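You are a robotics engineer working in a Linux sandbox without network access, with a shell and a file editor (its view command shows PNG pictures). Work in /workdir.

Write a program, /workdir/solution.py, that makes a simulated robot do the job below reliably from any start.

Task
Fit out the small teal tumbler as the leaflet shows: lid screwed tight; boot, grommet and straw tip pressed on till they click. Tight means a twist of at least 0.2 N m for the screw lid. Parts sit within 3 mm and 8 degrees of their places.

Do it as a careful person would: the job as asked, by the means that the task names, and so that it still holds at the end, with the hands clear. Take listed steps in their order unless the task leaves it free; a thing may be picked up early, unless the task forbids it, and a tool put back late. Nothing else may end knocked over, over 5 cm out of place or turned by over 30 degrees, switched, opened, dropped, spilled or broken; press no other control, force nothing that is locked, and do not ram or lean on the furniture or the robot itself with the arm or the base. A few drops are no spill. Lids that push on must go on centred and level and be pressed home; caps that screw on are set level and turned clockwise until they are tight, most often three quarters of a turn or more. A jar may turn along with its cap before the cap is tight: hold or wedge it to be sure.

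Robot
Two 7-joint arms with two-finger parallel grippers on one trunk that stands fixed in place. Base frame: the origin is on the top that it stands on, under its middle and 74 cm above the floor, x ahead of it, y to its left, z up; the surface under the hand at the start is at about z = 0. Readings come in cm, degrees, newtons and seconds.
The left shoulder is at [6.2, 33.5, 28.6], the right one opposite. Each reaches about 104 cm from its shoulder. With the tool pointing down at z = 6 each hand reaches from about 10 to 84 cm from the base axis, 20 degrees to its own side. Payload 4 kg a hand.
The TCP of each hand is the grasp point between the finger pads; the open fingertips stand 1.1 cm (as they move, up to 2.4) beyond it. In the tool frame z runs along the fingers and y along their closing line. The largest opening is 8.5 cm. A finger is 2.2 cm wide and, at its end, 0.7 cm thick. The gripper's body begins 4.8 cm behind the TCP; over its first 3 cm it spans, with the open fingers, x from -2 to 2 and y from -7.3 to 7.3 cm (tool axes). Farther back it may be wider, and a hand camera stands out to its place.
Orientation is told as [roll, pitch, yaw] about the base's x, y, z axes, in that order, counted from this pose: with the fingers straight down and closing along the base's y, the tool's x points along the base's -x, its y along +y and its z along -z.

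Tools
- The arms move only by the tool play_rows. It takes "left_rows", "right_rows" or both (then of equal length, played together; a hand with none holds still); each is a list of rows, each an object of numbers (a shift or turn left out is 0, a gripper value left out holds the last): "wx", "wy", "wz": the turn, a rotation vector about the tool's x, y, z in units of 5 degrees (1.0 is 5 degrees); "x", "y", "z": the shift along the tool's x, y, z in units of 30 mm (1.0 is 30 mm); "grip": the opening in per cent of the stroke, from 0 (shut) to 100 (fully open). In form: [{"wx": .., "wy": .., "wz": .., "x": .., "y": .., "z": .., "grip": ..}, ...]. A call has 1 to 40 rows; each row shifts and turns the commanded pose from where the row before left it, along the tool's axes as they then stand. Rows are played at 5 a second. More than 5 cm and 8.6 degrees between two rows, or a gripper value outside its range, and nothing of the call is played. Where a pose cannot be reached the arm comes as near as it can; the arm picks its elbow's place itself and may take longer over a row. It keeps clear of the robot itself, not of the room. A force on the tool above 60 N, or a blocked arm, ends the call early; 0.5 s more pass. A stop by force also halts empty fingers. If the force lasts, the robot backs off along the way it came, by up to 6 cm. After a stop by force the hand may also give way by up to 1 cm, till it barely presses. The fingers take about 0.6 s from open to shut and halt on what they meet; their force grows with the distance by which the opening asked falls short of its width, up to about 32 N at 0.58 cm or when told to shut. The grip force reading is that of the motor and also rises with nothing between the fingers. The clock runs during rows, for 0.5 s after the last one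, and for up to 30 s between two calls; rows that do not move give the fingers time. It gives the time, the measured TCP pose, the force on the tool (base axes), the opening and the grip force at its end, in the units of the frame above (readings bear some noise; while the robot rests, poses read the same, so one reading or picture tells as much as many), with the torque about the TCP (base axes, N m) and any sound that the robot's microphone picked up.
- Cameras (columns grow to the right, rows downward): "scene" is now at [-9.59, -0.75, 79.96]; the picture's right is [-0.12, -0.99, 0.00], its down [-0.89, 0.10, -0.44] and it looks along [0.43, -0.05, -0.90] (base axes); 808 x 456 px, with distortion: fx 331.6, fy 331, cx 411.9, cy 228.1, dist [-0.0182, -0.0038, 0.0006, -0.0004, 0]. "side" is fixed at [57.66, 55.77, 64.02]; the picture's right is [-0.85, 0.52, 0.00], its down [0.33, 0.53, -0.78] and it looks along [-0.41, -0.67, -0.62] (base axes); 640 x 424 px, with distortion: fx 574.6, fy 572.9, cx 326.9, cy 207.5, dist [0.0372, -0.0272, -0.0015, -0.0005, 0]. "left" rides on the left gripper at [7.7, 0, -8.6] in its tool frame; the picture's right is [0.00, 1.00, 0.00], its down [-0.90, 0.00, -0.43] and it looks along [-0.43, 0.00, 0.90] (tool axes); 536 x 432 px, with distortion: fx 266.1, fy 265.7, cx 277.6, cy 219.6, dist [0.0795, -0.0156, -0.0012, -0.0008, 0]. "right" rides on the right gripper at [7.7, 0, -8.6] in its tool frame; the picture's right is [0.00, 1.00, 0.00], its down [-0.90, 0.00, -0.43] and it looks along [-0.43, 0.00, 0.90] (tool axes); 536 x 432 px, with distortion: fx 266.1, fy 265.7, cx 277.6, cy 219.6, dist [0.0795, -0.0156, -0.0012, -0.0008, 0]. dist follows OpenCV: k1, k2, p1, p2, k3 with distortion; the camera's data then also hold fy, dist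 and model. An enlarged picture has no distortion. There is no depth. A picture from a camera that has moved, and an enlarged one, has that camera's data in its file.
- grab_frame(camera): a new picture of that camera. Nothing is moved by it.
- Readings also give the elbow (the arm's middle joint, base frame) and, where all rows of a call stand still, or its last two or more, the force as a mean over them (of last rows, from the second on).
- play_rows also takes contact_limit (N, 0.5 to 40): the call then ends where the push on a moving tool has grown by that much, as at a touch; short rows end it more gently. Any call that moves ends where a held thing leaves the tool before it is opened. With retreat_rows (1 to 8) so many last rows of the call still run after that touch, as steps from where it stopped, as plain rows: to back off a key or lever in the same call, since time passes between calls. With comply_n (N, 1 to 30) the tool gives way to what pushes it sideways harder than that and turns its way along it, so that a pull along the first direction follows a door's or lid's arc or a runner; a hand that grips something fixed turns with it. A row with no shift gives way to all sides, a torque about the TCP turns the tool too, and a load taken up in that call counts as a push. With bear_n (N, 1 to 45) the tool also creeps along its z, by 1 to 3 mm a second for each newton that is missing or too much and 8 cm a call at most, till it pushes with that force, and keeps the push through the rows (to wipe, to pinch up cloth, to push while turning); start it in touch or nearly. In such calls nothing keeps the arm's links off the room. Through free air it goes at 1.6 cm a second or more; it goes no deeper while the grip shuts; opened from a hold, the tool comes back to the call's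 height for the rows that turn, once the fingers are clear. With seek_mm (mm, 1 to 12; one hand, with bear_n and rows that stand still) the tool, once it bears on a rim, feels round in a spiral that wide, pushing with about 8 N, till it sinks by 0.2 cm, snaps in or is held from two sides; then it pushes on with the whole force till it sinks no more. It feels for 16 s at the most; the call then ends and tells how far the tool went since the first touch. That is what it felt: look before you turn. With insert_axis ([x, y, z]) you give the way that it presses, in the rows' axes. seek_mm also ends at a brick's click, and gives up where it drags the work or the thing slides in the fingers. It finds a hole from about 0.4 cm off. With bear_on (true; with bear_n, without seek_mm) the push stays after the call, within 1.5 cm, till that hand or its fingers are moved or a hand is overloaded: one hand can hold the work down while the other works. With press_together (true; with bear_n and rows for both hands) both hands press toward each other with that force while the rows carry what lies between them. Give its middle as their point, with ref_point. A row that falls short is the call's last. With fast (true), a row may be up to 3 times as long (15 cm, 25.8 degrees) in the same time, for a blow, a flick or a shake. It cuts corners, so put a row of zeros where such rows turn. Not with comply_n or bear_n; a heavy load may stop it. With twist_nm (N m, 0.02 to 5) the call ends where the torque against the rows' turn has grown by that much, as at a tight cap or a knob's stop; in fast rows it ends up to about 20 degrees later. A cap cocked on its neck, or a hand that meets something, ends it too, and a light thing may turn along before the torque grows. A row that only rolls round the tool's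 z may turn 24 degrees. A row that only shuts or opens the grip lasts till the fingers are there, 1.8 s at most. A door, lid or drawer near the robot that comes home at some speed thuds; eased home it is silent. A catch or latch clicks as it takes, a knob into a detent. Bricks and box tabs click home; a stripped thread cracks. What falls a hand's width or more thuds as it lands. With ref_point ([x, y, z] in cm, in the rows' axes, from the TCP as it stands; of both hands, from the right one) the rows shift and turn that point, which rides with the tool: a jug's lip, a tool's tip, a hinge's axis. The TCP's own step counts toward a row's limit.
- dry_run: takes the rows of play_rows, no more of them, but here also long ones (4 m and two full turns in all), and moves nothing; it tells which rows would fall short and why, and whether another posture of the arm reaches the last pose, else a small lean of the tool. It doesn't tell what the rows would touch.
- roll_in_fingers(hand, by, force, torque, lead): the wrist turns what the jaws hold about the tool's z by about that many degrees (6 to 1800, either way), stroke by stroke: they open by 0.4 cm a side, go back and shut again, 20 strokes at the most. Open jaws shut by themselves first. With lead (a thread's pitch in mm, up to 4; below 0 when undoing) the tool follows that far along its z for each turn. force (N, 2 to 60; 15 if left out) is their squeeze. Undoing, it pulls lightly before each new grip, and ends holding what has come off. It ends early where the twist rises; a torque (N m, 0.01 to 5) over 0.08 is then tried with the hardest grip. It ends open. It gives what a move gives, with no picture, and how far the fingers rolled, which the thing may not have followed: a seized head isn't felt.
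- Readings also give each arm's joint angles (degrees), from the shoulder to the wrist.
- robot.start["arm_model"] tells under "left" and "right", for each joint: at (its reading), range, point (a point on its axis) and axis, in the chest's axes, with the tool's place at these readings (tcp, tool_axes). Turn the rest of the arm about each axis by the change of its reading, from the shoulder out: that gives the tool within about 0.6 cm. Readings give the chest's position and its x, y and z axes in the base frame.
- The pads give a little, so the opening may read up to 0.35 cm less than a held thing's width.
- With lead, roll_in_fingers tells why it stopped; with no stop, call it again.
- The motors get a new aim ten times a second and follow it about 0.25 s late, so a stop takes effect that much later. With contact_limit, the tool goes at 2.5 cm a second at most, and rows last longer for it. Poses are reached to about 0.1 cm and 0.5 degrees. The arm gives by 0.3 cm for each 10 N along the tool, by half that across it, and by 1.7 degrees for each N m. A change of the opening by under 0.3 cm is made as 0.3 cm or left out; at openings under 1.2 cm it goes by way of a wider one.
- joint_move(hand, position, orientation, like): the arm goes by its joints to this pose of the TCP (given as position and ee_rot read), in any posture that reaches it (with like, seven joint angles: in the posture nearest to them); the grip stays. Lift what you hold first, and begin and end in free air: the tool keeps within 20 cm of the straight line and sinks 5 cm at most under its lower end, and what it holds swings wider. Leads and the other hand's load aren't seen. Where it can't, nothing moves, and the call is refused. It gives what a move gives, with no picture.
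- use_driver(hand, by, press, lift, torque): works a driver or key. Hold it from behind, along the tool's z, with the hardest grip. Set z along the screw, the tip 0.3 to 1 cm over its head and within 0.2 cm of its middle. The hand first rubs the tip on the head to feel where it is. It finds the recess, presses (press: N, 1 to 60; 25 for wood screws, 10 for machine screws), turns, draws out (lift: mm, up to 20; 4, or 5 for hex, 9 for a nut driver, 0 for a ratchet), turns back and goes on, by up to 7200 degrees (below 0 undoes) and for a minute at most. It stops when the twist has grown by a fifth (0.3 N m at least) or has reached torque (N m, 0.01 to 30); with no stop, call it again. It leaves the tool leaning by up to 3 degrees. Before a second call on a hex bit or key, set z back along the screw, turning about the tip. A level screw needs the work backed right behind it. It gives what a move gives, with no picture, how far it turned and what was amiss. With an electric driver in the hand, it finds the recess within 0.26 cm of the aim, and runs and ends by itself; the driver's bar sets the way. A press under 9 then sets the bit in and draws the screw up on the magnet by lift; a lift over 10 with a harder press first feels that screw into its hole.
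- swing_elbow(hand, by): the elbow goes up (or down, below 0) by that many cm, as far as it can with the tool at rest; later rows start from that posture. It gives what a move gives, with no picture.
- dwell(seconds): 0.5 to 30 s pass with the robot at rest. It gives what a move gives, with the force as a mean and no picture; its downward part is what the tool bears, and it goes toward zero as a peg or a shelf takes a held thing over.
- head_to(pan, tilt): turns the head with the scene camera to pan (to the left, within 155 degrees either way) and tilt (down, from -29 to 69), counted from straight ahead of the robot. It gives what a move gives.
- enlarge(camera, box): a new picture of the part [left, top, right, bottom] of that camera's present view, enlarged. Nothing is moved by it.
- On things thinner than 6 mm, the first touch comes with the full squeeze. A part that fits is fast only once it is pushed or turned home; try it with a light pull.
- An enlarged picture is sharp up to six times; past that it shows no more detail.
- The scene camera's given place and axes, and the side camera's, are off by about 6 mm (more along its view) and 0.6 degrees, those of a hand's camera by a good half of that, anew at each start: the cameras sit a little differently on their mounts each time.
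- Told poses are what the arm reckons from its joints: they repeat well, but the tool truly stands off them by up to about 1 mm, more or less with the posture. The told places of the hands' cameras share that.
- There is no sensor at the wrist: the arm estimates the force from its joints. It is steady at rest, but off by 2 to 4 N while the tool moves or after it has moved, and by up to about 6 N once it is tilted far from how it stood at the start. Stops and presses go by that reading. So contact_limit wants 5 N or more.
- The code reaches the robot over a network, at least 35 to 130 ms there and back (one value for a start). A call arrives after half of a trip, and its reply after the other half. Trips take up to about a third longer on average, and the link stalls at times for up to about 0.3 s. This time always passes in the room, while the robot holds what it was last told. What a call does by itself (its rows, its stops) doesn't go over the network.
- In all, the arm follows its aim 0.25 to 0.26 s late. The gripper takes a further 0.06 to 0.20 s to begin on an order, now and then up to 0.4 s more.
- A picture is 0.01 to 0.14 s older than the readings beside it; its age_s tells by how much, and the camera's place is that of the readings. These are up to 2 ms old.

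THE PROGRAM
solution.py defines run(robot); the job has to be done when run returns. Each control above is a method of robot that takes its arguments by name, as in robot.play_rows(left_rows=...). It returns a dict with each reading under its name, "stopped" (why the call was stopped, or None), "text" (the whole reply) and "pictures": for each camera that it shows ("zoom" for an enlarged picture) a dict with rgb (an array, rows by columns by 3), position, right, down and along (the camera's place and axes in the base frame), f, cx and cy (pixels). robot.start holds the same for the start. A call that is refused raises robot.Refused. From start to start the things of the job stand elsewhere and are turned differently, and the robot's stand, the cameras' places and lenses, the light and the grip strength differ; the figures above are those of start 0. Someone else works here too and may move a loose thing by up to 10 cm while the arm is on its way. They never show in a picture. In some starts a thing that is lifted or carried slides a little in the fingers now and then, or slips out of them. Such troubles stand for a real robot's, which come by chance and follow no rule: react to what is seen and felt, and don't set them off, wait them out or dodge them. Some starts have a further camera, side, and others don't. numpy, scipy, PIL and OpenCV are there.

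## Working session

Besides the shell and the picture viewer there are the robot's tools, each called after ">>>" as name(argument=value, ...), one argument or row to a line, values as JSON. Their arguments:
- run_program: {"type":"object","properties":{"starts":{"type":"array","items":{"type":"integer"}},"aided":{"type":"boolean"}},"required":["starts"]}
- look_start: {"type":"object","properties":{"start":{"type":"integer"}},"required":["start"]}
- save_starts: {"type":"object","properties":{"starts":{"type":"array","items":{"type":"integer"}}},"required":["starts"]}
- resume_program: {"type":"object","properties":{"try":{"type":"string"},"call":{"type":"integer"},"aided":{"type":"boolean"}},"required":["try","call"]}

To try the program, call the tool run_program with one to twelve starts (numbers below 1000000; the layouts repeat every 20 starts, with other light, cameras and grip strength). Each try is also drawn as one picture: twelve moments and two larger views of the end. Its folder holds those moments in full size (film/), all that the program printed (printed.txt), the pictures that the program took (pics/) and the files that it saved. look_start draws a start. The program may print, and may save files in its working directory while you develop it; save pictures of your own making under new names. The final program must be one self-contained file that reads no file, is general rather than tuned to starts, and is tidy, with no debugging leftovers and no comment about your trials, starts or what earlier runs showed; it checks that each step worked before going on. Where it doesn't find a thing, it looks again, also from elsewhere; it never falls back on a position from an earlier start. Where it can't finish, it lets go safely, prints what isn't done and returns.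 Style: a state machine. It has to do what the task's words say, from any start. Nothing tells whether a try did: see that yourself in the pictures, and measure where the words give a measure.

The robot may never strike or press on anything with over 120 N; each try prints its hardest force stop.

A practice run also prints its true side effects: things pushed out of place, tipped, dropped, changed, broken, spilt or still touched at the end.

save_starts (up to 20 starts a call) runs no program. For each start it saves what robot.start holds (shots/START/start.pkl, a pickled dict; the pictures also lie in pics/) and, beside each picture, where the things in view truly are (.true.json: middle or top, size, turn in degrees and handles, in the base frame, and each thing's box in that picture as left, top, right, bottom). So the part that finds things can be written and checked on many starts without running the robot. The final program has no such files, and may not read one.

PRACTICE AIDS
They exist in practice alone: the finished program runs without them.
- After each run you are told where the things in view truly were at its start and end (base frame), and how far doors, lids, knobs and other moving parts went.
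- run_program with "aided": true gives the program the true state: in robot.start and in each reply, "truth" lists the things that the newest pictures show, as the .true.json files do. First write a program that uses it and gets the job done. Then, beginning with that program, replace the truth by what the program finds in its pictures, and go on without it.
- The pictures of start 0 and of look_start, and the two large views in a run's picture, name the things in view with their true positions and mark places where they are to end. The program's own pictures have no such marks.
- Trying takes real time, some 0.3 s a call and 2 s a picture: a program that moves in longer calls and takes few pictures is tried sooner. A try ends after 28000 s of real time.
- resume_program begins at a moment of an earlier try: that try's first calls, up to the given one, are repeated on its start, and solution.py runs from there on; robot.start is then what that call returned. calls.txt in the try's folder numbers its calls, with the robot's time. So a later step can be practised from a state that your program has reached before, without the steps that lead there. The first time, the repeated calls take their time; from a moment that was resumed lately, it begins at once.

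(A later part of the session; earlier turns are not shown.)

```bash
cd /workdir; ls -R runs/002_start0; cat runs/002_start0/calls.txt; head -30 runs/002_start0/printed.txt
```

```text
runs/002_start0:
calls.txt
film
film.png
pics
printed.txt
solution.py

runs/002_start0/film:
00_0s.png
01_0s.png
02_0s.png
03_5s.png
04_5s.png
05_5s.png
06_5s.png
07_5s.png
08_5s.png
09_6s.png
10_6s.png
11_6s.png

runs/002_start0/pics:
000_left.json
000_left.png
000_right.json
000_right.png
000_scene.json
000_scene.png
000_side.json
000_side.png
003_scene.json
003_scene.png
004_zoom.json
004_zoom.png
005_zoom.json
005_zoom.png
006_zoom.json
006_zoom.png
007_zoom.json
007_zoom.png
008_zoom.json
008_zoom.png
009_zoom.json
009_zoom.png
010_zoom.json
010_zoom.png
011_zoom.json
011_zoom.png
012_zoom.json
012_zoom.png
1 3.6 s play_rows
2 4.8 s head_to
3 4.9 s grab_frame
4 5.0 s enlarge
5 5.1 s enlarge
6 5.2 s enlarge
7 5.3 s enlarge
8 5.4 s enlarge
9 5.5 s enlarge
10 5.5 s enlarge
11 5.6 s enlarge
12 5.7 s enlarge
time: 3.6
left_position: [37.56, 36.79, 31.08]
left_ee_rot: [-0.2, 0.0, 0.3]
left_force: [0.1, -0.6, 1.6]
left_moment: [0.1, -0.18, -0.24]
left_opening: 8.53
left_grasp_force: 0.2
left_joint angles: [-70.8, 10.1, -72.5, 102.3, 9.7, 74.8, 175.7]
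left_elbow: [7.3, 39.7, 70.09]
right_position: [37.07, -27.19, 33.61]
right_ee_rot: [0.1, 0.0, 0.0]
right_force: [-0.2, 0.0, -0.2]
right_moment: [0.01, -0.02, 0.0]
right_opening: 8.53
right_grasp_force: 0.2
right_joint angles: [118.4, -31.7, 72.2, 101.6, 30.0, 89.1, 130.4]
right_elbow: [17.21, -51.49, 64.71]
left joints allow a turn about the tool's z of: [60.0, -360.0]
chest position: [-0.01, 0.01, 28.58]
chest axes: [[1.0, 0.0, 0.0], [0.0, 1.0, 0.0], [0.0, 0.0, 1.0]]
head pan, tilt: [-6.7, 64.0]
dict_keys(['stopped', 'text', 'time', 'left_position', 'left_ee_rot', 'left_force', 'left_moment', 'left_opening', 'left_grasp_force', 'left_joint angles', 'left_elbow', 'right_position', 'right_ee_rot', 'right_force', 'right_moment', 'right_opening', 'right_grasp_force', 'right_joint angles', 'right_elbow', "left joints allow a turn about the tool's z of", 'chest position', 'chest axes', 'head pan, tilt', 'truth', 'pictures']) dict_keys([])
time: 4.8
left_position: [37.57, 36.76, 31.07]
left_ee_rot: [-0.2, 0.0, 0.2]
left_force: [0.0, -0.5, 1.6]
left_moment: [0.09, -0.18, -0.24]
left_opening: 8.53
left_grasp_force: 0.1
left_joint angles: [-70.5, 10.1, -72.3, 102.3, 9.8, 74.8, 175.6]
```

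View /workdir/runs/002_start0/film.png

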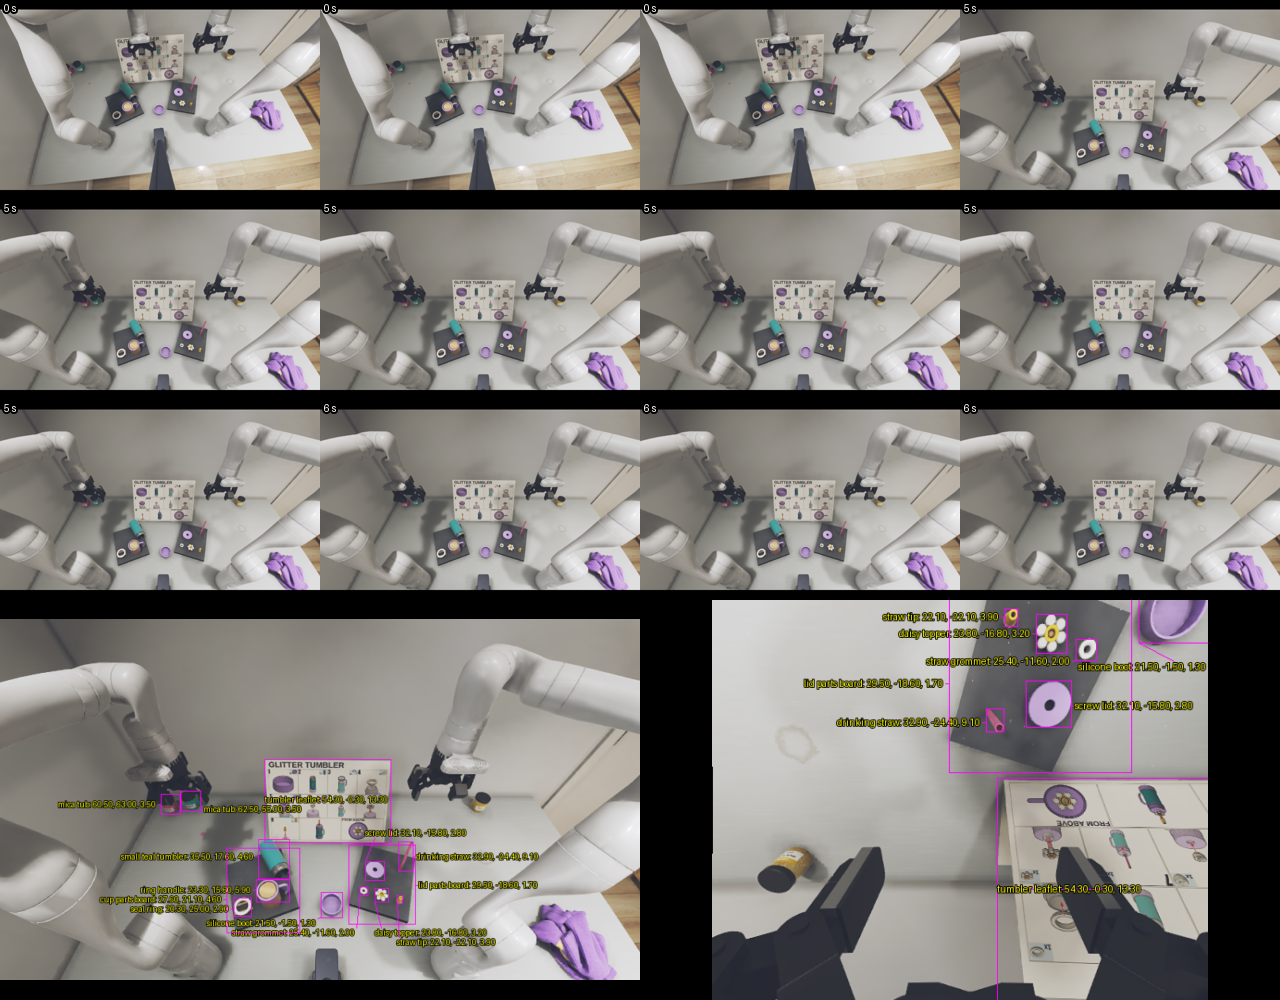

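```bash
cd /workdir; python3 -c "
import cv2, numpy as np
d='runs/002_start0/pics/'
a=[cv2.imread(d+'%03d_zoom.png'%i) for i in range(4,13)]
print([x.shape for x in a])
h=min(x.shape[0] for x in a[1:5]); w=min(x.shape[1] for x in a[1:5])
b=[x[:h,:w] for x in a[1:5]]
cv2.imwrite('w/a.png',np.vstack([np.hstack([b[0],b[2]]),np.hstack([b[1],b[3]])]))
cv2.imwrite('w/b.png',np.vstack([np.hstack([a[5],a[6]]),np.hstack([a[7],a[8]])]))
"
```

```text
[(455, 808, 3), (455, 808, 3), (455, 808, 3), (455, 808, 3), (455, 808, 3), (422, 640, 3), (422, 640, 3), (422, 640, 3), (422, 640, 3)]
```

View /workdir/w/a.png

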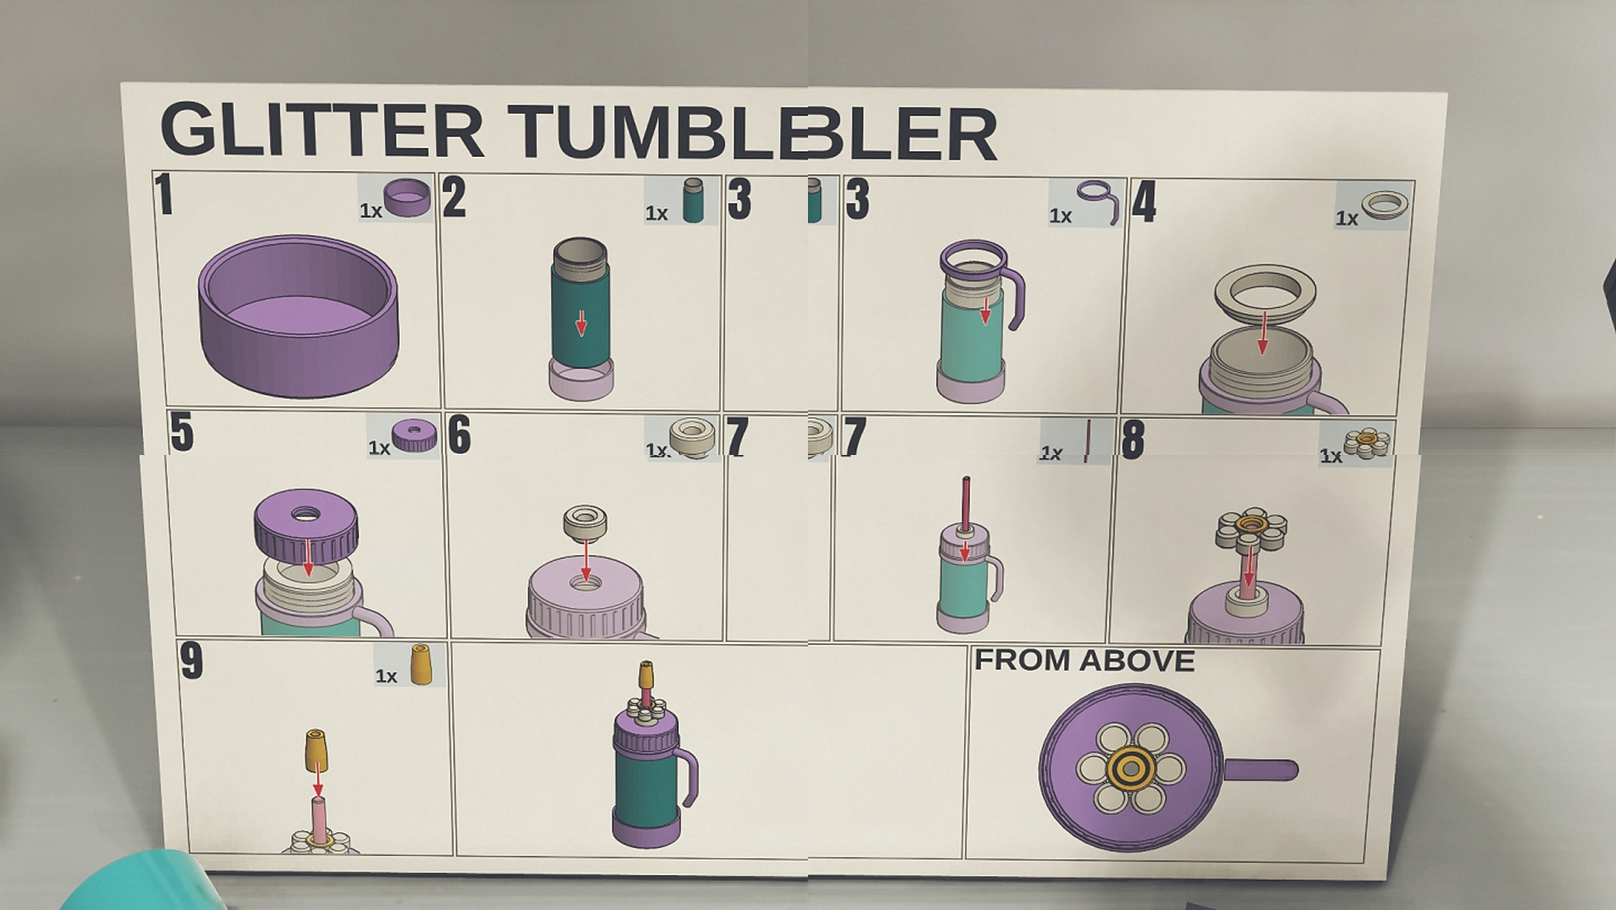

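View /workdir/w/b.png

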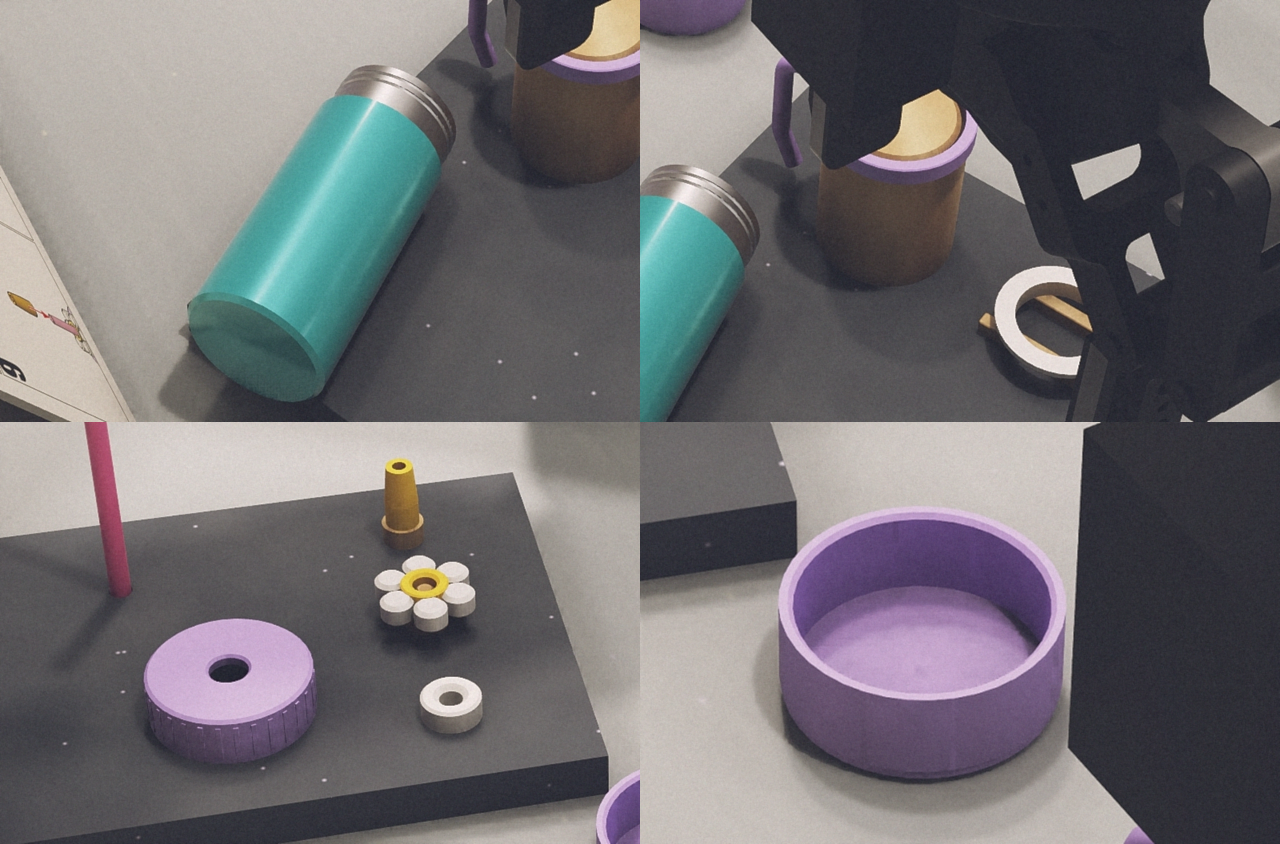

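```bash
cd /workdir; mkdir -p dev; cat > dev/lib0.py <<'EOF'
import numpy as np, cv2, pickle, time
from scipy.spatial.transform import Rotation as Rot
R0=np.diag([-1.,1,-1])
def rpy2R(r): return Rot.from_euler('xyz',r,degrees=True).as_matrix()@R0
def R2rpy(R): return Rot.from_matrix(R@R0).as_euler('xyz',degrees=True)
def rv(v): return Rot.from_rotvec(np.radians(np.array(v,float))).as_matrix()
def down(yaw,pitch=0): return rv([0,0,yaw])@rv([0,pitch,0])@R0
def unit(v): v=np.array(v,float); return v/np.linalg.norm(v)
def ext(w): return 1.1+5.715*(np.sqrt(1-(w/11.43-0.1)**2)-0.766)
CAM=np.array([7.7,0,-8.6])
class B:
    def __init__(s,robot):
        s.r=robot; s.s=dict(robot.start); s.T={}; s.log=[]
        s.upd(robot.start)
    def upd(s,r):
        for k,v in r.items():
            if k!='pictures': s.s[k]=v
        tr=r.get('truth')
        if tr:
            for t in (tr['things'] if isinstance(tr,dict) else tr): s.T[t['name']]=t
        return r
    def pose(s,h): return np.array(s.s[h+'_position']),rpy2R(s.s[h+'_ee_rot'])
    def rows(s,p0,Ra,p1,Rb,step=3.,ang=7.):
        w=Rot.from_matrix(Ra.T@Rb).as_rotvec(); d=np.array(p1)-p0
        n=int(max(1,np.ceil(np.linalg.norm(d)/step),np.ceil(np.degrees(np.linalg.norm(w))/ang)))
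        out=[]
        for k in range(n):
            Rk=Ra@Rot.from_rotvec(w*k/n).as_matrix(); t=Rk.T@d/n/3; a=np.degrees(w)/n/5
            out.append(dict(x=t[0],y=t[1],z=t[2],wx=a[0],wy=a[1],wz=a[2]))
        return [{k:float(v) for k,v in r.items()} for r in out]
    def show(s,h,tag=''):
        t=s.s; print(f"{tag} t={t['time']} {h} p={t[h+'_position']} r={t[h+'_ee_rot']} F={t[h+'_force']} M={t[h+'_moment']} w={t[h+'_opening']} g={t[h+'_grasp_force']} q={t[h+'_joint angles']} stop={t['stopped']}")
        ex=[l for l in t['text'].split('\n') if not l.startswith(('time','left_','right_','chest','head pan','left joints','right joints'))]
        if ex: print('    >>',ex)
    def go(s,h,p=None,R=None,step=3.,ang=7.,grip=None,fix=False,tag='go',**kw):
        p0,Ra=s.pose(h); p=p0 if p is None else np.array(p,float); R=Ra if R is None else R
        rows=s.rows(p0,Ra,p,R,step,ang)
        if grip is not None: rows[0]['grip']=float(grip)
        for i in range(0,len(rows),40):
            r=s.upd(s.r.play_rows(**{h+'_rows':rows[i:i+40]},**kw))
            if r['stopped']: break
        s.show(h,tag)
        if fix and not r['stopped']: return s.go(h,p,R,tag=' fix')
        return r
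    def grip(s,h,w):
        r=s.upd(s.r.play_rows(**{h+'_rows':[{'grip':float(np.clip(w/8.5*100,0,100))}]})); s.show(h,'grip'); return r
    def call(s,name,h=None,**kw):
        r=s.upd(getattr(s.r,name)(**kw))
        if h: s.show(h,name)
        return r
    def pic(s,cam):
        r=s.upd(s.r.grab_frame(camera=cam)); return r['pictures'][cam]
    def campose(s,h):
        if h in('left','right'):
            p,R=s.pose(h); al=unit([-.429,0,.903]); dn=np.array([-al[2],0,al[0]])
            return dict(position=p+R@CAM,right=R[:,1],down=R@dn,along=R@al,f=266.,cx=277.,cy=219.)
        return s.r.start['pictures'][h]
    def zoom(s,cam,P,size,cp=None):
        c=cp or s.campose(cam); d=np.array(P)-c['position']; z=d@c['along']
        u=c['cx']+c['f']*(d@c['right'])/z; v=c['cy']+c['f']*(d@c['down'])/z; hw=c['f']*size/2/z
        r=s.upd(s.r.enlarge(camera=cam,box=[int(u-hw),int(v-hw),int(u+hw),int(v+hw)])); return r['pictures']['zoom']
    def tr(s,*names):
        for n,t in s.T.items():
            if any(k in n for k in names): print('    truth',n,t['centre'],'yaw',t['yaw'],'tilt',t['tilt'],t['foot_top_z'],{k:v for k,v in t.items() if k not in('name','centre','yaw','tilt','foot_top_z','size','box')})
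    def c(s,n): return np.array(s.T[n]['centre'])
EOF
cat > dev/e1.py <<'EOF'
def run(robot):
    b=B(robot); print(type(robot.start['truth']), str(robot.start['truth'])[:300])
    b.go('left',[30,25,28],down(0),fix=True)
    b.go('left',None,down(0),fix=False)
    b.go('left',None,None,fix=False)
    # look at right board things
    for n,yaw,sz in (('screw lid',0,9),('straw grommet',0,5),('daisy topper',0,6),('straw tip',-60,5),('silicone boot',0,10)):
        c=b.c(n); b.go('right',[c[0],c[1],24],down(yaw)); b.go('right',c+[0,0,7],down(yaw),fix=True)
        b.pic('right'); b.zoom('right',c,sz); b.go('right',[c[0],c[1],24],down(yaw))
    for w in (6,4,2,0.8,0):
        b.grip('right',w); b.pic('right')
    b.grip('right',8.5)
    b.go('right',[30,-25,28],down(0))
    for n,yaw,sz in (('ring handle',-20,13),('seal ring',-20,8)):
        c=b.c(n); b.go('left',[c[0],c[1],24],down(yaw)); b.go('left',c+[0,0,10],down(yaw),fix=True)
        b.pic('left'); b.zoom('left',c,sz); b.go('left',[c[0],c[1],24],down(yaw))
EOF
cat dev/lib0.py dev/e1.py > solution.py
```

```text
(no output)
```

>>> run_program(
  starts=[0],
  aided=true,
)

```text
start 0: the program ran to its end; ended at 61 s after 58 calls; force stops 0; side effects: none; picture: runs/003_start0/film.png
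truly, at the start (base frame, cm): silicone boot middle [21.5, -1.5, 1.3], turned -82.0 degrees; ring handle middle [23.3, 15.6, 5.9], turned -69.0 degrees; seal ring middle [20.3, 25.0, 2.9], turned -69.0 degrees; drinking straw middle [32.9, -24.4, 9.1], turned -108.0 degrees; daisy topper middle [23.8, -16.8, 3.2], turned -108.0 degrees; small teal tumbler middle [35.5, 17.6, 4.6], turned -57.0 degrees; screw lid middle [32.1, -15.8, 2.8], turned -73.0 degrees; straw grommet middle [25.4, -11.6, 2.0], turned -108.0 degrees; straw tip middle [22.1, -22.1, 3.9], turned -108.0 degrees; tumbler leaflet middle [54.3, -0.3, 13.3], turned -91.0 degrees; cup parts board middle [27.6, 21.1, 4.6], turned -69.0 degrees; lid parts board middle [29.5, -18.6, 1.7], turned -108.0 degrees
truly, at the end (base frame, cm): silicone boot middle [21.5, -1.5, 1.3], turned -82.0 degrees; ring handle middle [23.3, 15.6, 5.9], turned -69.0 degrees; seal ring middle [20.3, 25.0, 2.9], turned -69.0 degrees; drinking straw middle [32.9, -24.4, 9.1], turned -108.0 degrees; daisy topper middle [23.8, -16.8, 3.2], turned -108.0 degrees; small teal tumbler middle [35.5, 17.6, 4.6], turned -57.0 degrees; screw lid middle [32.1, -15.8, 2.8], turned -73.0 degrees; straw grommet middle [25.4, -11.6, 2.0], turned -108.0 degrees; straw tip middle [22.1, -22.1, 3.9], turned -108.0 degrees; cup parts board middle [27.6, 21.1, 4.6], turned -69.0 degrees; lid parts board middle [29.5, -18.6, 1.7], turned -108.0 degrees; tumbler leaflet middle [54.3, -0.3, 13.3], turned -91.0 degrees
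2] r=[0.1, -0.1, 0.4] F=[-0.5, -0.5, 0.0] M=[0.19, -0.01, -0.14] w=0.83 g=0.0 q=[8.3, 38.9, -89.6, 106.7, 40.2, 76.7, 71.6] stop=None
grip t=45.7 right p=[21.5, -1.45, 24.02] r=[0.1, -0.1, 0.4] F=[-0.5, -0.3, 0.0] M=[0.16, 0.0, -0.16] w=0.0 g=25.8 q=[8.3, 38.9, -89.6, 106.7, 40.2, 76.7, 71.6] stop=None
grip t=47.2 right p=[21.51, -1.45, 24.02] r=[0.1, -0.1, 0.4] F=[-0.6, -0.3, 0.2] M=[0.16, -0.03, -0.13] w=8.53 g=0.0 q=[8.3, 38.9, -89.6, 106.7, 40.2, 76.7, 71.6] stop=None
go t=49.7 right p=[29.88, -25.06, 28.04] r=[-0.1, 0.0, 0.0] F=[-0.2, 0.0, -0.6] M=[0.01, 0.03, 0.01] w=8.53 g=0.0 q=[-43.6, 50.5, -121.7, 115.7, 41.2, 95.2, 93.9] stop=None
go t=51.5 left p=[23.25, 15.62, 24.0] r=[0.0, 0.4, -19.8] F=[0.5, 2.4, -0.5] M=[-0.2, 0.31, 0.17] w=8.53 g=0.1 q=[13.9, -3.2, -28.9, 122.6, -1.9, 60.5, 158.0] stop=None
go t=52.7 left p=[23.34, 15.56, 15.94] r=[0.0, -0.1, -20.3] F=[0.0, 2.5, 1.8] M=[-0.15, 0.19, 0.28] w=8.53 g=0.1 q=[16.7, 6.8, -30.5, 132.7, 5.3, 41.4, 149.2] stop=None
 fix t=53.5 left p=[23.32, 15.58, 15.86] r=[0.0, -0.2, -19.7] F=[2.2, 1.6, 2.0] M=[-0.07, 0.43, 0.21] w=8.53 g=0.1 q=[16.8, 6.9, -30.5, 132.9, 5.4, 41.1, 148.6] stop=None
go t=54.8 left p=[23.3, 15.61, 24.01] r=[0.2, 0.0, -19.8] F=[0.0, 1.6, 0.8] M=[-0.21, -0.09, 0.03] w=8.53 g=0.0 q=[13.5, -3.4, -29.4, 122.7, -1.7, 60.4, 157.7] stop=None
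go t=56.2 left p=[20.29, 25.02, 24.02] r=[-0.2, -0.1, -20.4] F=[1.2, 1.6, 2.0] M=[0.23, 0.17, 0.11] w=8.53 g=0.1 q=[20.3, -16.3, -5.7, 132.6, -2.0, 63.5, 175.5] stop=None
go t=58.7 left p=[20.45, 24.98, 14.38] r=[0.2, 0.4, -19.8] F=[0.4, 1.6, 0.8] M=[0.06, 0.01, 0.22] w=8.53 g=0.0 q=[-14.9, -2.1, -41.3, 145.1, -2.1, 36.9, 175.2] stop=None
    >> ['left hand out of reach, approached as far as the arm can: row 4 (row 4: joint 4, 7 at its end (1 is at the shoulder); short by 1.5 cm and 0.0 degrees)']
 fix t=59.8 left p=[20.48, 24.86, 14.16] r=[0.2, 0.4, -19.8] F=[0.6, 2.1, 0.0] M=[-0.22, 0.22, 0.28] w=8.53 g=0.0 q=[-33.0, -1.5, -58.9, 145.0, -2.0, 36.3, 175.6] stop=None
    >> ['left hand out of reach, approached as far as the arm can: row 1 (row 1: joint 4, 7 at its end (1 is at the shoulder); short by 1.2 cm and 1.0 degrees)']
go t=61.0 left p=[20.47, 24.85, 14.47] r=[0.2, 0.5, -19.9] F=[0.5, 2.2, 0.7] M=[-0.27, 0.16, 0.04] w=8.53 g=0.0 q=[-20.0, -2.2, -46.3, 144.8, -2.4, 37.3, 175.5] stop=None
    >> ['left hand out of reach, approached as far as the arm can: row 1 (row 1: joint 4, 7 at its end (1 is at the shoulder); short by 2.2 cm and 0.0 degrees)']
```

```bash
cd /workdir; cut -c1-220 runs/003_start0/printed.txt | head -48; ls runs/003_start0/pics | grep png | tr '\n' ' '
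```

```text
<class 'list'> [{'name': 'silicone boot', 'centre': [21.5, -1.5, 1.3], 'size': [6.4, 6.4, 2.6], 'yaw': -82.0, 'tilt': 0, 'foot_top_z': [0.0, 2.6]}, {'name': 'ring handle', 'centre': [23.3, 15.6, 5.9], 'size': [9.1, 6.2, 
go t=2.4 left p=[29.92, 25.05, 28.07] r=[-0.3, -0.1, 0.3] F=[1.6, 0.2, 1.0] M=[0.29, 0.28, 0.14] w=8.53 g=0.1 q=[1.3, -5.5, -14.8, 116.7, -1.8, 68.5, 164.3] stop=None
 fix t=3.2 left p=[30.05, 24.97, 27.99] r=[0.3, -0.1, -0.2] F=[2.8, 1.7, 0.7] M=[-0.15, 0.3, -0.11] w=8.53 g=0.1 q=[1.6, -5.1, -15.3, 116.4, -1.1, 68.5, 163.8] stop=None
go t=3.9 left p=[30.05, 24.97, 27.96] r=[0.3, -0.1, -0.2] F=[0.4, -0.3, 0.6] M=[-0.08, 0.01, -0.27] w=8.53 g=0.1 q=[1.6, -5.0, -15.3, 116.4, -1.1, 68.5, 163.7] stop=None
go t=4.7 left p=[30.04, 24.97, 27.96] r=[0.3, -0.1, -0.2] F=[0.4, -0.3, 0.3] M=[-0.09, 0.02, -0.26] w=8.53 g=0.0 q=[1.6, -5.0, -15.3, 116.4, -1.1, 68.5, 163.7] stop=None
go t=6.5 right p=[32.08, -15.81, 24.03] r=[-0.2, 0.0, -0.1] F=[-1.2, -1.5, 0.4] M=[0.27, -0.21, 0.03] w=8.53 g=0.1 q=[143.4, -25.8, 88.7, 115.8, 28.2, 67.7, 113.5] stop=None
go t=8.1 right p=[32.01, -15.71, 9.79] r=[0.0, 0.1, -0.1] F=[-1.0, 0.5, 1.0] M=[-0.02, -0.18, -0.04] w=8.53 g=0.2 q=[164.9, -36.2, 116.2, 129.6, 49.1, 44.4, 96.8] stop=None
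 fix t=8.8 right p=[32.19, -15.77, 9.85] r=[0.0, 0.0, 0.0] F=[-0.3, 0.4, 0.5] M=[-0.03, -0.01, 0.04] w=8.53 g=0.0 q=[164.7, -36.2, 116.1, 129.5, 49.2, 44.5, 97.0] stop=None
go t=10.6 right p=[32.06, -15.89, 23.9] r=[0.1, -0.1, 0.0] F=[-0.8, -1.9, -1.7] M=[0.34, -0.16, 0.03] w=8.53 g=0.0 q=[142.6, -25.1, 89.0, 116.2, 27.6, 66.7, 114.6] stop=None
go t=11.8 right p=[25.31, -11.57, 24.02] r=[-0.1, -0.2, 0.0] F=[0.5, -0.5, -0.7] M=[0.13, 0.09, -0.04] w=8.53 g=0.0 q=[148.6, -19.0, 85.1, 119.4, 21.4, 64.0, 106.4] stop=None
go t=13.6 right p=[25.4, -11.55, 8.98] r=[0.3, 0.4, 0.4] F=[-0.9, -0.4, 1.4] M=[0.16, -0.16, 0.18] w=8.53 g=0.0 q=[175.3, -40.0, 109.7, 134.1, 56.1, 46.0, 74.2] stop=None
 fix t=14.4 right p=[25.41, -11.59, 9.05] r=[0.2, -0.1, -0.1] F=[-0.4, -1.4, -0.1] M=[0.3, -0.06, 0.11] w=8.53 g=0.0 q=[175.2, -40.4, 108.6, 134.4, 57.2, 46.9, 72.0] stop=None
go t=16.1 right p=[25.4, -11.55, 24.04] r=[0.0, -0.3, -0.1] F=[-1.1, -0.7, -2.4] M=[0.01, -0.07, -0.08] w=8.53 g=0.1 q=[154.4, -32.1, 77.6, 119.3, 33.4, 71.6, 89.2] stop=None
go t=17.1 right p=[23.74, -16.86, 23.99] r=[-0.1, 0.1, -0.1] F=[0.4, 0.5, -0.7] M=[-0.01, 0.25, -0.13] w=8.53 g=0.1 q=[140.9, -34.5, 65.1, 125.6, 32.3, 73.5, 89.4] stop=None
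go t=18.7 right p=[23.78, -16.81, 10.17] r=[-0.5, 0.3, -0.1] F=[0.0, 0.0, -0.3] M=[0.08, -0.01, -0.02] w=8.53 g=0.1 q=[163.6, -37.3, 100.7, 141.0, 54.7, 46.8, 75.2] stop=None
 fix t=19.5 right p=[23.84, -16.84, 10.18] r=[0.4, -0.3, 0.4] F=[-0.6, -0.7, -0.6] M=[0.1, -0.03, -0.05] w=8.53 g=0.0 q=[162.7, -36.9, 100.3, 141.9, 55.9, 45.7, 74.9] stop=None
go t=21.2 right p=[23.74, -16.78, 24.04] r=[0.2, -0.1, 0.0] F=[0.4, -0.6, -2.2] M=[0.23, 0.13, -0.15] w=8.53 g=0.1 q=[139.6, -33.5, 64.9, 125.7, 31.6, 72.5, 90.7] stop=None
go t=23.6 right p=[22.13, -22.05, 24.06] r=[-0.2, -0.2, -60.4] F=[-0.6, -0.4, -0.1] M=[0.15, 0.02, -0.09] w=8.53 g=0.1 q=[109.8, -25.9, 51.2, 130.6, 21.6, 68.1, 49.5] stop=None
go t=30.1 right p=[22.1, -22.07, 10.89] r=[-0.3, 0.2, -60.0] F=[0.0, -0.6, -0.5] M=[0.11, 0.03, 0.05] w=8.53 g=0.1 q=[-16.0, 17.0, -58.9, 144.8, 29.6, 29.8, 51.9] stop=None
 fix t=31.3 right p=[22.11, -22.15, 10.89] r=[0.1, -0.2, -60.0] F=[-1.4, 0.1, -0.8] M=[-0.02, -0.17, -0.06] w=8.53 g=0.1 q=[-26.0, 31.4, -81.8, 144.9, 50.4, 42.3, 23.7] stop=None
go t=33.0 right p=[22.07, -22.11, 24.0] r=[0.3, 0.1, -60.0] F=[-1.1, -1.1, -1.8] M=[0.15, -0.07, -0.24] w=8.53 g=0.1 q=[-53.5, 33.3, -121.0, 128.5, 29.7, 72.4, 38.2] stop=None
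go t=35.4 right p=[21.39, -1.47, 23.9] r=[-0.2, 0.2, 0.4] F=[-1.0, -0.8, -0.3] M=[0.22, -0.12, 0.01] w=8.53 g=0.0 q=[8.6, 39.0, -89.4, 106.7, 40.1, 76.8, 71.6] stop=None
go t=37.2 right p=[21.54, -1.56, 8.29] r=[0.0, 0.0, -0.2] F=[0.0, -1.4, 0.1] M=[0.24, 0.09, 0.07] w=8.53 g=0.0 q=[18.8, 50.3, -70.7, 120.9, 60.1, 56.9, 56.1] stop=None
 fix t=38.0 right p=[21.57, -1.47, 8.33] r=[0.2, -0.1, -0.2] F=[-0.4, -1.4, -0.3] M=[0.25, 0.02, 0.03] w=8.53 g=0.0 q=[18.9, 50.2, -70.8, 120.8, 60.1, 56.8, 56.1] stop=None
go t=39.9 right p=[21.53, -1.47, 24.04] r=[0.1, -0.1, -0.2] F=[-0.5, 0.0, 0.0] M=[0.08, -0.11, -0.15] w=8.53 g=0.1 q=[8.2, 38.7, -89.5, 106.7, 40.1, 76.6, 71.3] stop=None
grip t=40.9 right p=[21.5, -1.45, 24.02] r=[0.1, -0.1, 0.4] F=[-0.5, -0.3, 0.0] M=[0.16, -0.02, -0.15] w=6.01 g=0.1 q=[8.3, 38.9, -89.6, 106.7, 40.2, 76.7, 71.7] stop=None
grip t=42.1 right p=[21.5, -1.45, 24.02] r=[0.1, -0.1, 0.4] F=[-0.5, -0.3, 0.0] M=[0.16, -0.01, -0.14] w=4.03 g=0.1 q=[8.3, 38.9, -89.6, 106.7, 40.2, 76.7, 71.6] stop=None
grip t=43.4 right p=[21.5, -1.45, 24.02] r=[0.1, -0.1, 0.4] F=[-0.5, -0.5, 0.0] M=[0.19, -0.02, -0.14] w=2.03 g=0.2 q=[8.3, 38.9, -89.6, 106.7, 40.2, 76.7, 71.6] stop=None
grip t=44.5 right p=[21.51, -1.45, 24.02] r=[0.1, -0.1, 0.4] F=[-0.5, -0.5, 0.0] M=[0.19, -0.01, -0.14] w=0.83 g=0.0 q=[8.3, 38.9, -89.6, 106.7, 40.2, 76.7, 71.6] stop=None
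grip t=45.7 right p=[21.5, -1.45, 24.02] r=[0.1, -0.1, 0.4] F=[-0.5, -0.3, 0.0] M=[0.16, 0.0, -0.16] w=0.0 g=25.8 q=[8.3, 38.9, -89.6, 106.7, 40.2, 76.7, 71.6] stop=None
grip t=47.2 right p=[21.51, -1.45, 24.02] r=[0.1, -0.1, 0.4] F=[-0.6, -0.3, 0.2] M=[0.16, -0.03, -0.13] w=8.53 g=0.0 q=[8.3, 38.9, -89.6, 106.7, 40.2, 76.7, 71.6] stop=None
go t=49.7 right p=[29.88, -25.06, 28.04] r=[-0.1, 0.0, 0.0] F=[-0.2, 0.0, -0.6] M=[0.01, 0.03, 0.01] w=8.53 g=0.0 q=[-43.6, 50.5, -121.7, 115.7, 41.2, 95.2, 93.9] stop=None
go t=51.5 left p=[23.25, 15.62, 24.0] r=[0.0, 0.4, -19.8] F=[0.5, 2.4, -0.5] M=[-0.2, 0.31, 0.17] w=8.53 g=0.1 q=[13.9, -3.2, -28.9, 122.6, -1.9, 60.5, 158.0] stop=None
go t=52.7 left p=[23.34, 15.56, 15.94] r=[0.0, -0.1, -20.3] F=[0.0, 2.5, 1.8] M=[-0.15, 0.19, 0.28] w=8.53 g=0.1 q=[16.7, 6.8, -30.5, 132.7, 5.3, 41.4, 149.2] stop=None
 fix t=53.5 left p=[23.32, 15.58, 15.86] r=[0.0, -0.2, -19.7] F=[2.2, 1.6, 2.0] M=[-0.07, 0.43, 0.21] w=8.53 g=0.1 q=[16.8, 6.9, -30.5, 132.9, 5.4, 41.1, 148.6] stop=None
go t=54.8 left p=[23.3, 15.61, 24.01] r=[0.2, 0.0, -19.8] F=[0.0, 1.6, 0.8] M=[-0.21, -0.09, 0.03] w=8.53 g=0.0 q=[13.5, -3.4, -29.4, 122.7, -1.7, 60.4, 157.7] stop=None
go t=56.2 left p=[20.29, 25.02, 24.02] r=[-0.2, -0.1, -20.4] F=[1.2, 1.6, 2.0] M=[0.23, 0.17, 0.11] w=8.53 g=0.1 q=[20.3, -16.3, -5.7, 132.6, -2.0, 63.5, 175.5] stop=None
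go t=58.7 left p=[20.45, 24.98, 14.38] r=[0.2, 0.4, -19.8] F=[0.4, 1.6, 0.8] M=[0.06, 0.01, 0.22] w=8.53 g=0.0 q=[-14.9, -2.1, -41.3, 145.1, -2.1, 36.9, 175.2] stop=None
    >> ['left hand out of reach, approached as far as the arm can: row 4 (row 4: joint 4, 7 at its end (1 is at the shoulder); short by 1.5 cm and 0.0 degrees)']
 fix t=59.8 left p=[20.48, 24.86, 14.16] r=[0.2, 0.4, -19.8] F=[0.6, 2.1, 0.0] M=[-0.22, 0.22, 0.28] w=8.53 g=0.0 q=[-33.0, -1.5, -58.9, 145.0, -2.0, 36.3, 175.6] stop=None
    >> ['left hand out of reach, approached as far as the arm can: row 1 (row 1: joint 4, 7 at its end (1 is at the shoulder); short by 1.2 cm and 1.0 degrees)']
go t=61.0 left p=[20.47, 24.85, 14.47] r=[0.2, 0.5, -19.9] F=[0.5, 2.2, 0.7] M=[-0.27, 0.16, 0.04] w=8.53 g=0.0 q=[-20.0, -2.2, -46.3, 144.8, -2.4, 37.3, 175.5] stop=None
    >> ['left hand out of reach, approached as far as the arm can: row 1 (row 1: joint 4, 7 at its end (1 is at the shoulder); short by 2.2 cm and 0.0 degrees)']
000_left.png 000_right.png 000_scene.png 000_side.png 009_right.png 010_zoom.png 016_right.png 017_zoom.png 023_right.png 024_zoom.png 031_right.png 032_zoom.png 038_right.png 039_zoom.png 043_right.png 045_right.png 047_right.png 049_right.png 051_right.png 059_left.png 060_zoom.png 066_left.png 067_zoom.png 
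```

```bash
cd /workdir; cat > mont.py <<'EOF'
import cv2,numpy as np,sys,glob
# usage: mont.py out cols width files...
out,cols,W=sys.argv[1],int(sys.argv[2]),int(sys.argv[3]); fs=sys.argv[4:]
ims=[]
for f in fs:
    m=cv2.imread(f); m=cv2.resize(m,(W,int(m.shape[0]*W/m.shape[1])),interpolation=cv2.INTER_AREA)
    cv2.putText(m,f.split('/')[-1][:-4],(3,14),0,0.45,(0,0,255),1); ims.append(m)
H=max(m.shape[0] for m in ims)
ims=[np.pad(m,((0,H-m.shape[0]),(0,0),(0,0))) for m in ims]
while len(ims)%cols: ims.append(np.zeros_like(ims[0]))
cv2.imwrite(out,np.vstack([np.hstack(ims[i:i+cols]) for i in range(0,len(ims),cols)]))
EOF
d=runs/003_start0/pics; python3 mont.py w/a.png 3 536 $d/009_right.png $d/010_zoom.png $d/017_zoom.png $d/024_zoom.png $d/032_zoom.png $d/039_zoom.png $d/060_zoom.png $d/067_zoom.png $d/049_right.png
```

```text
(no output)
```

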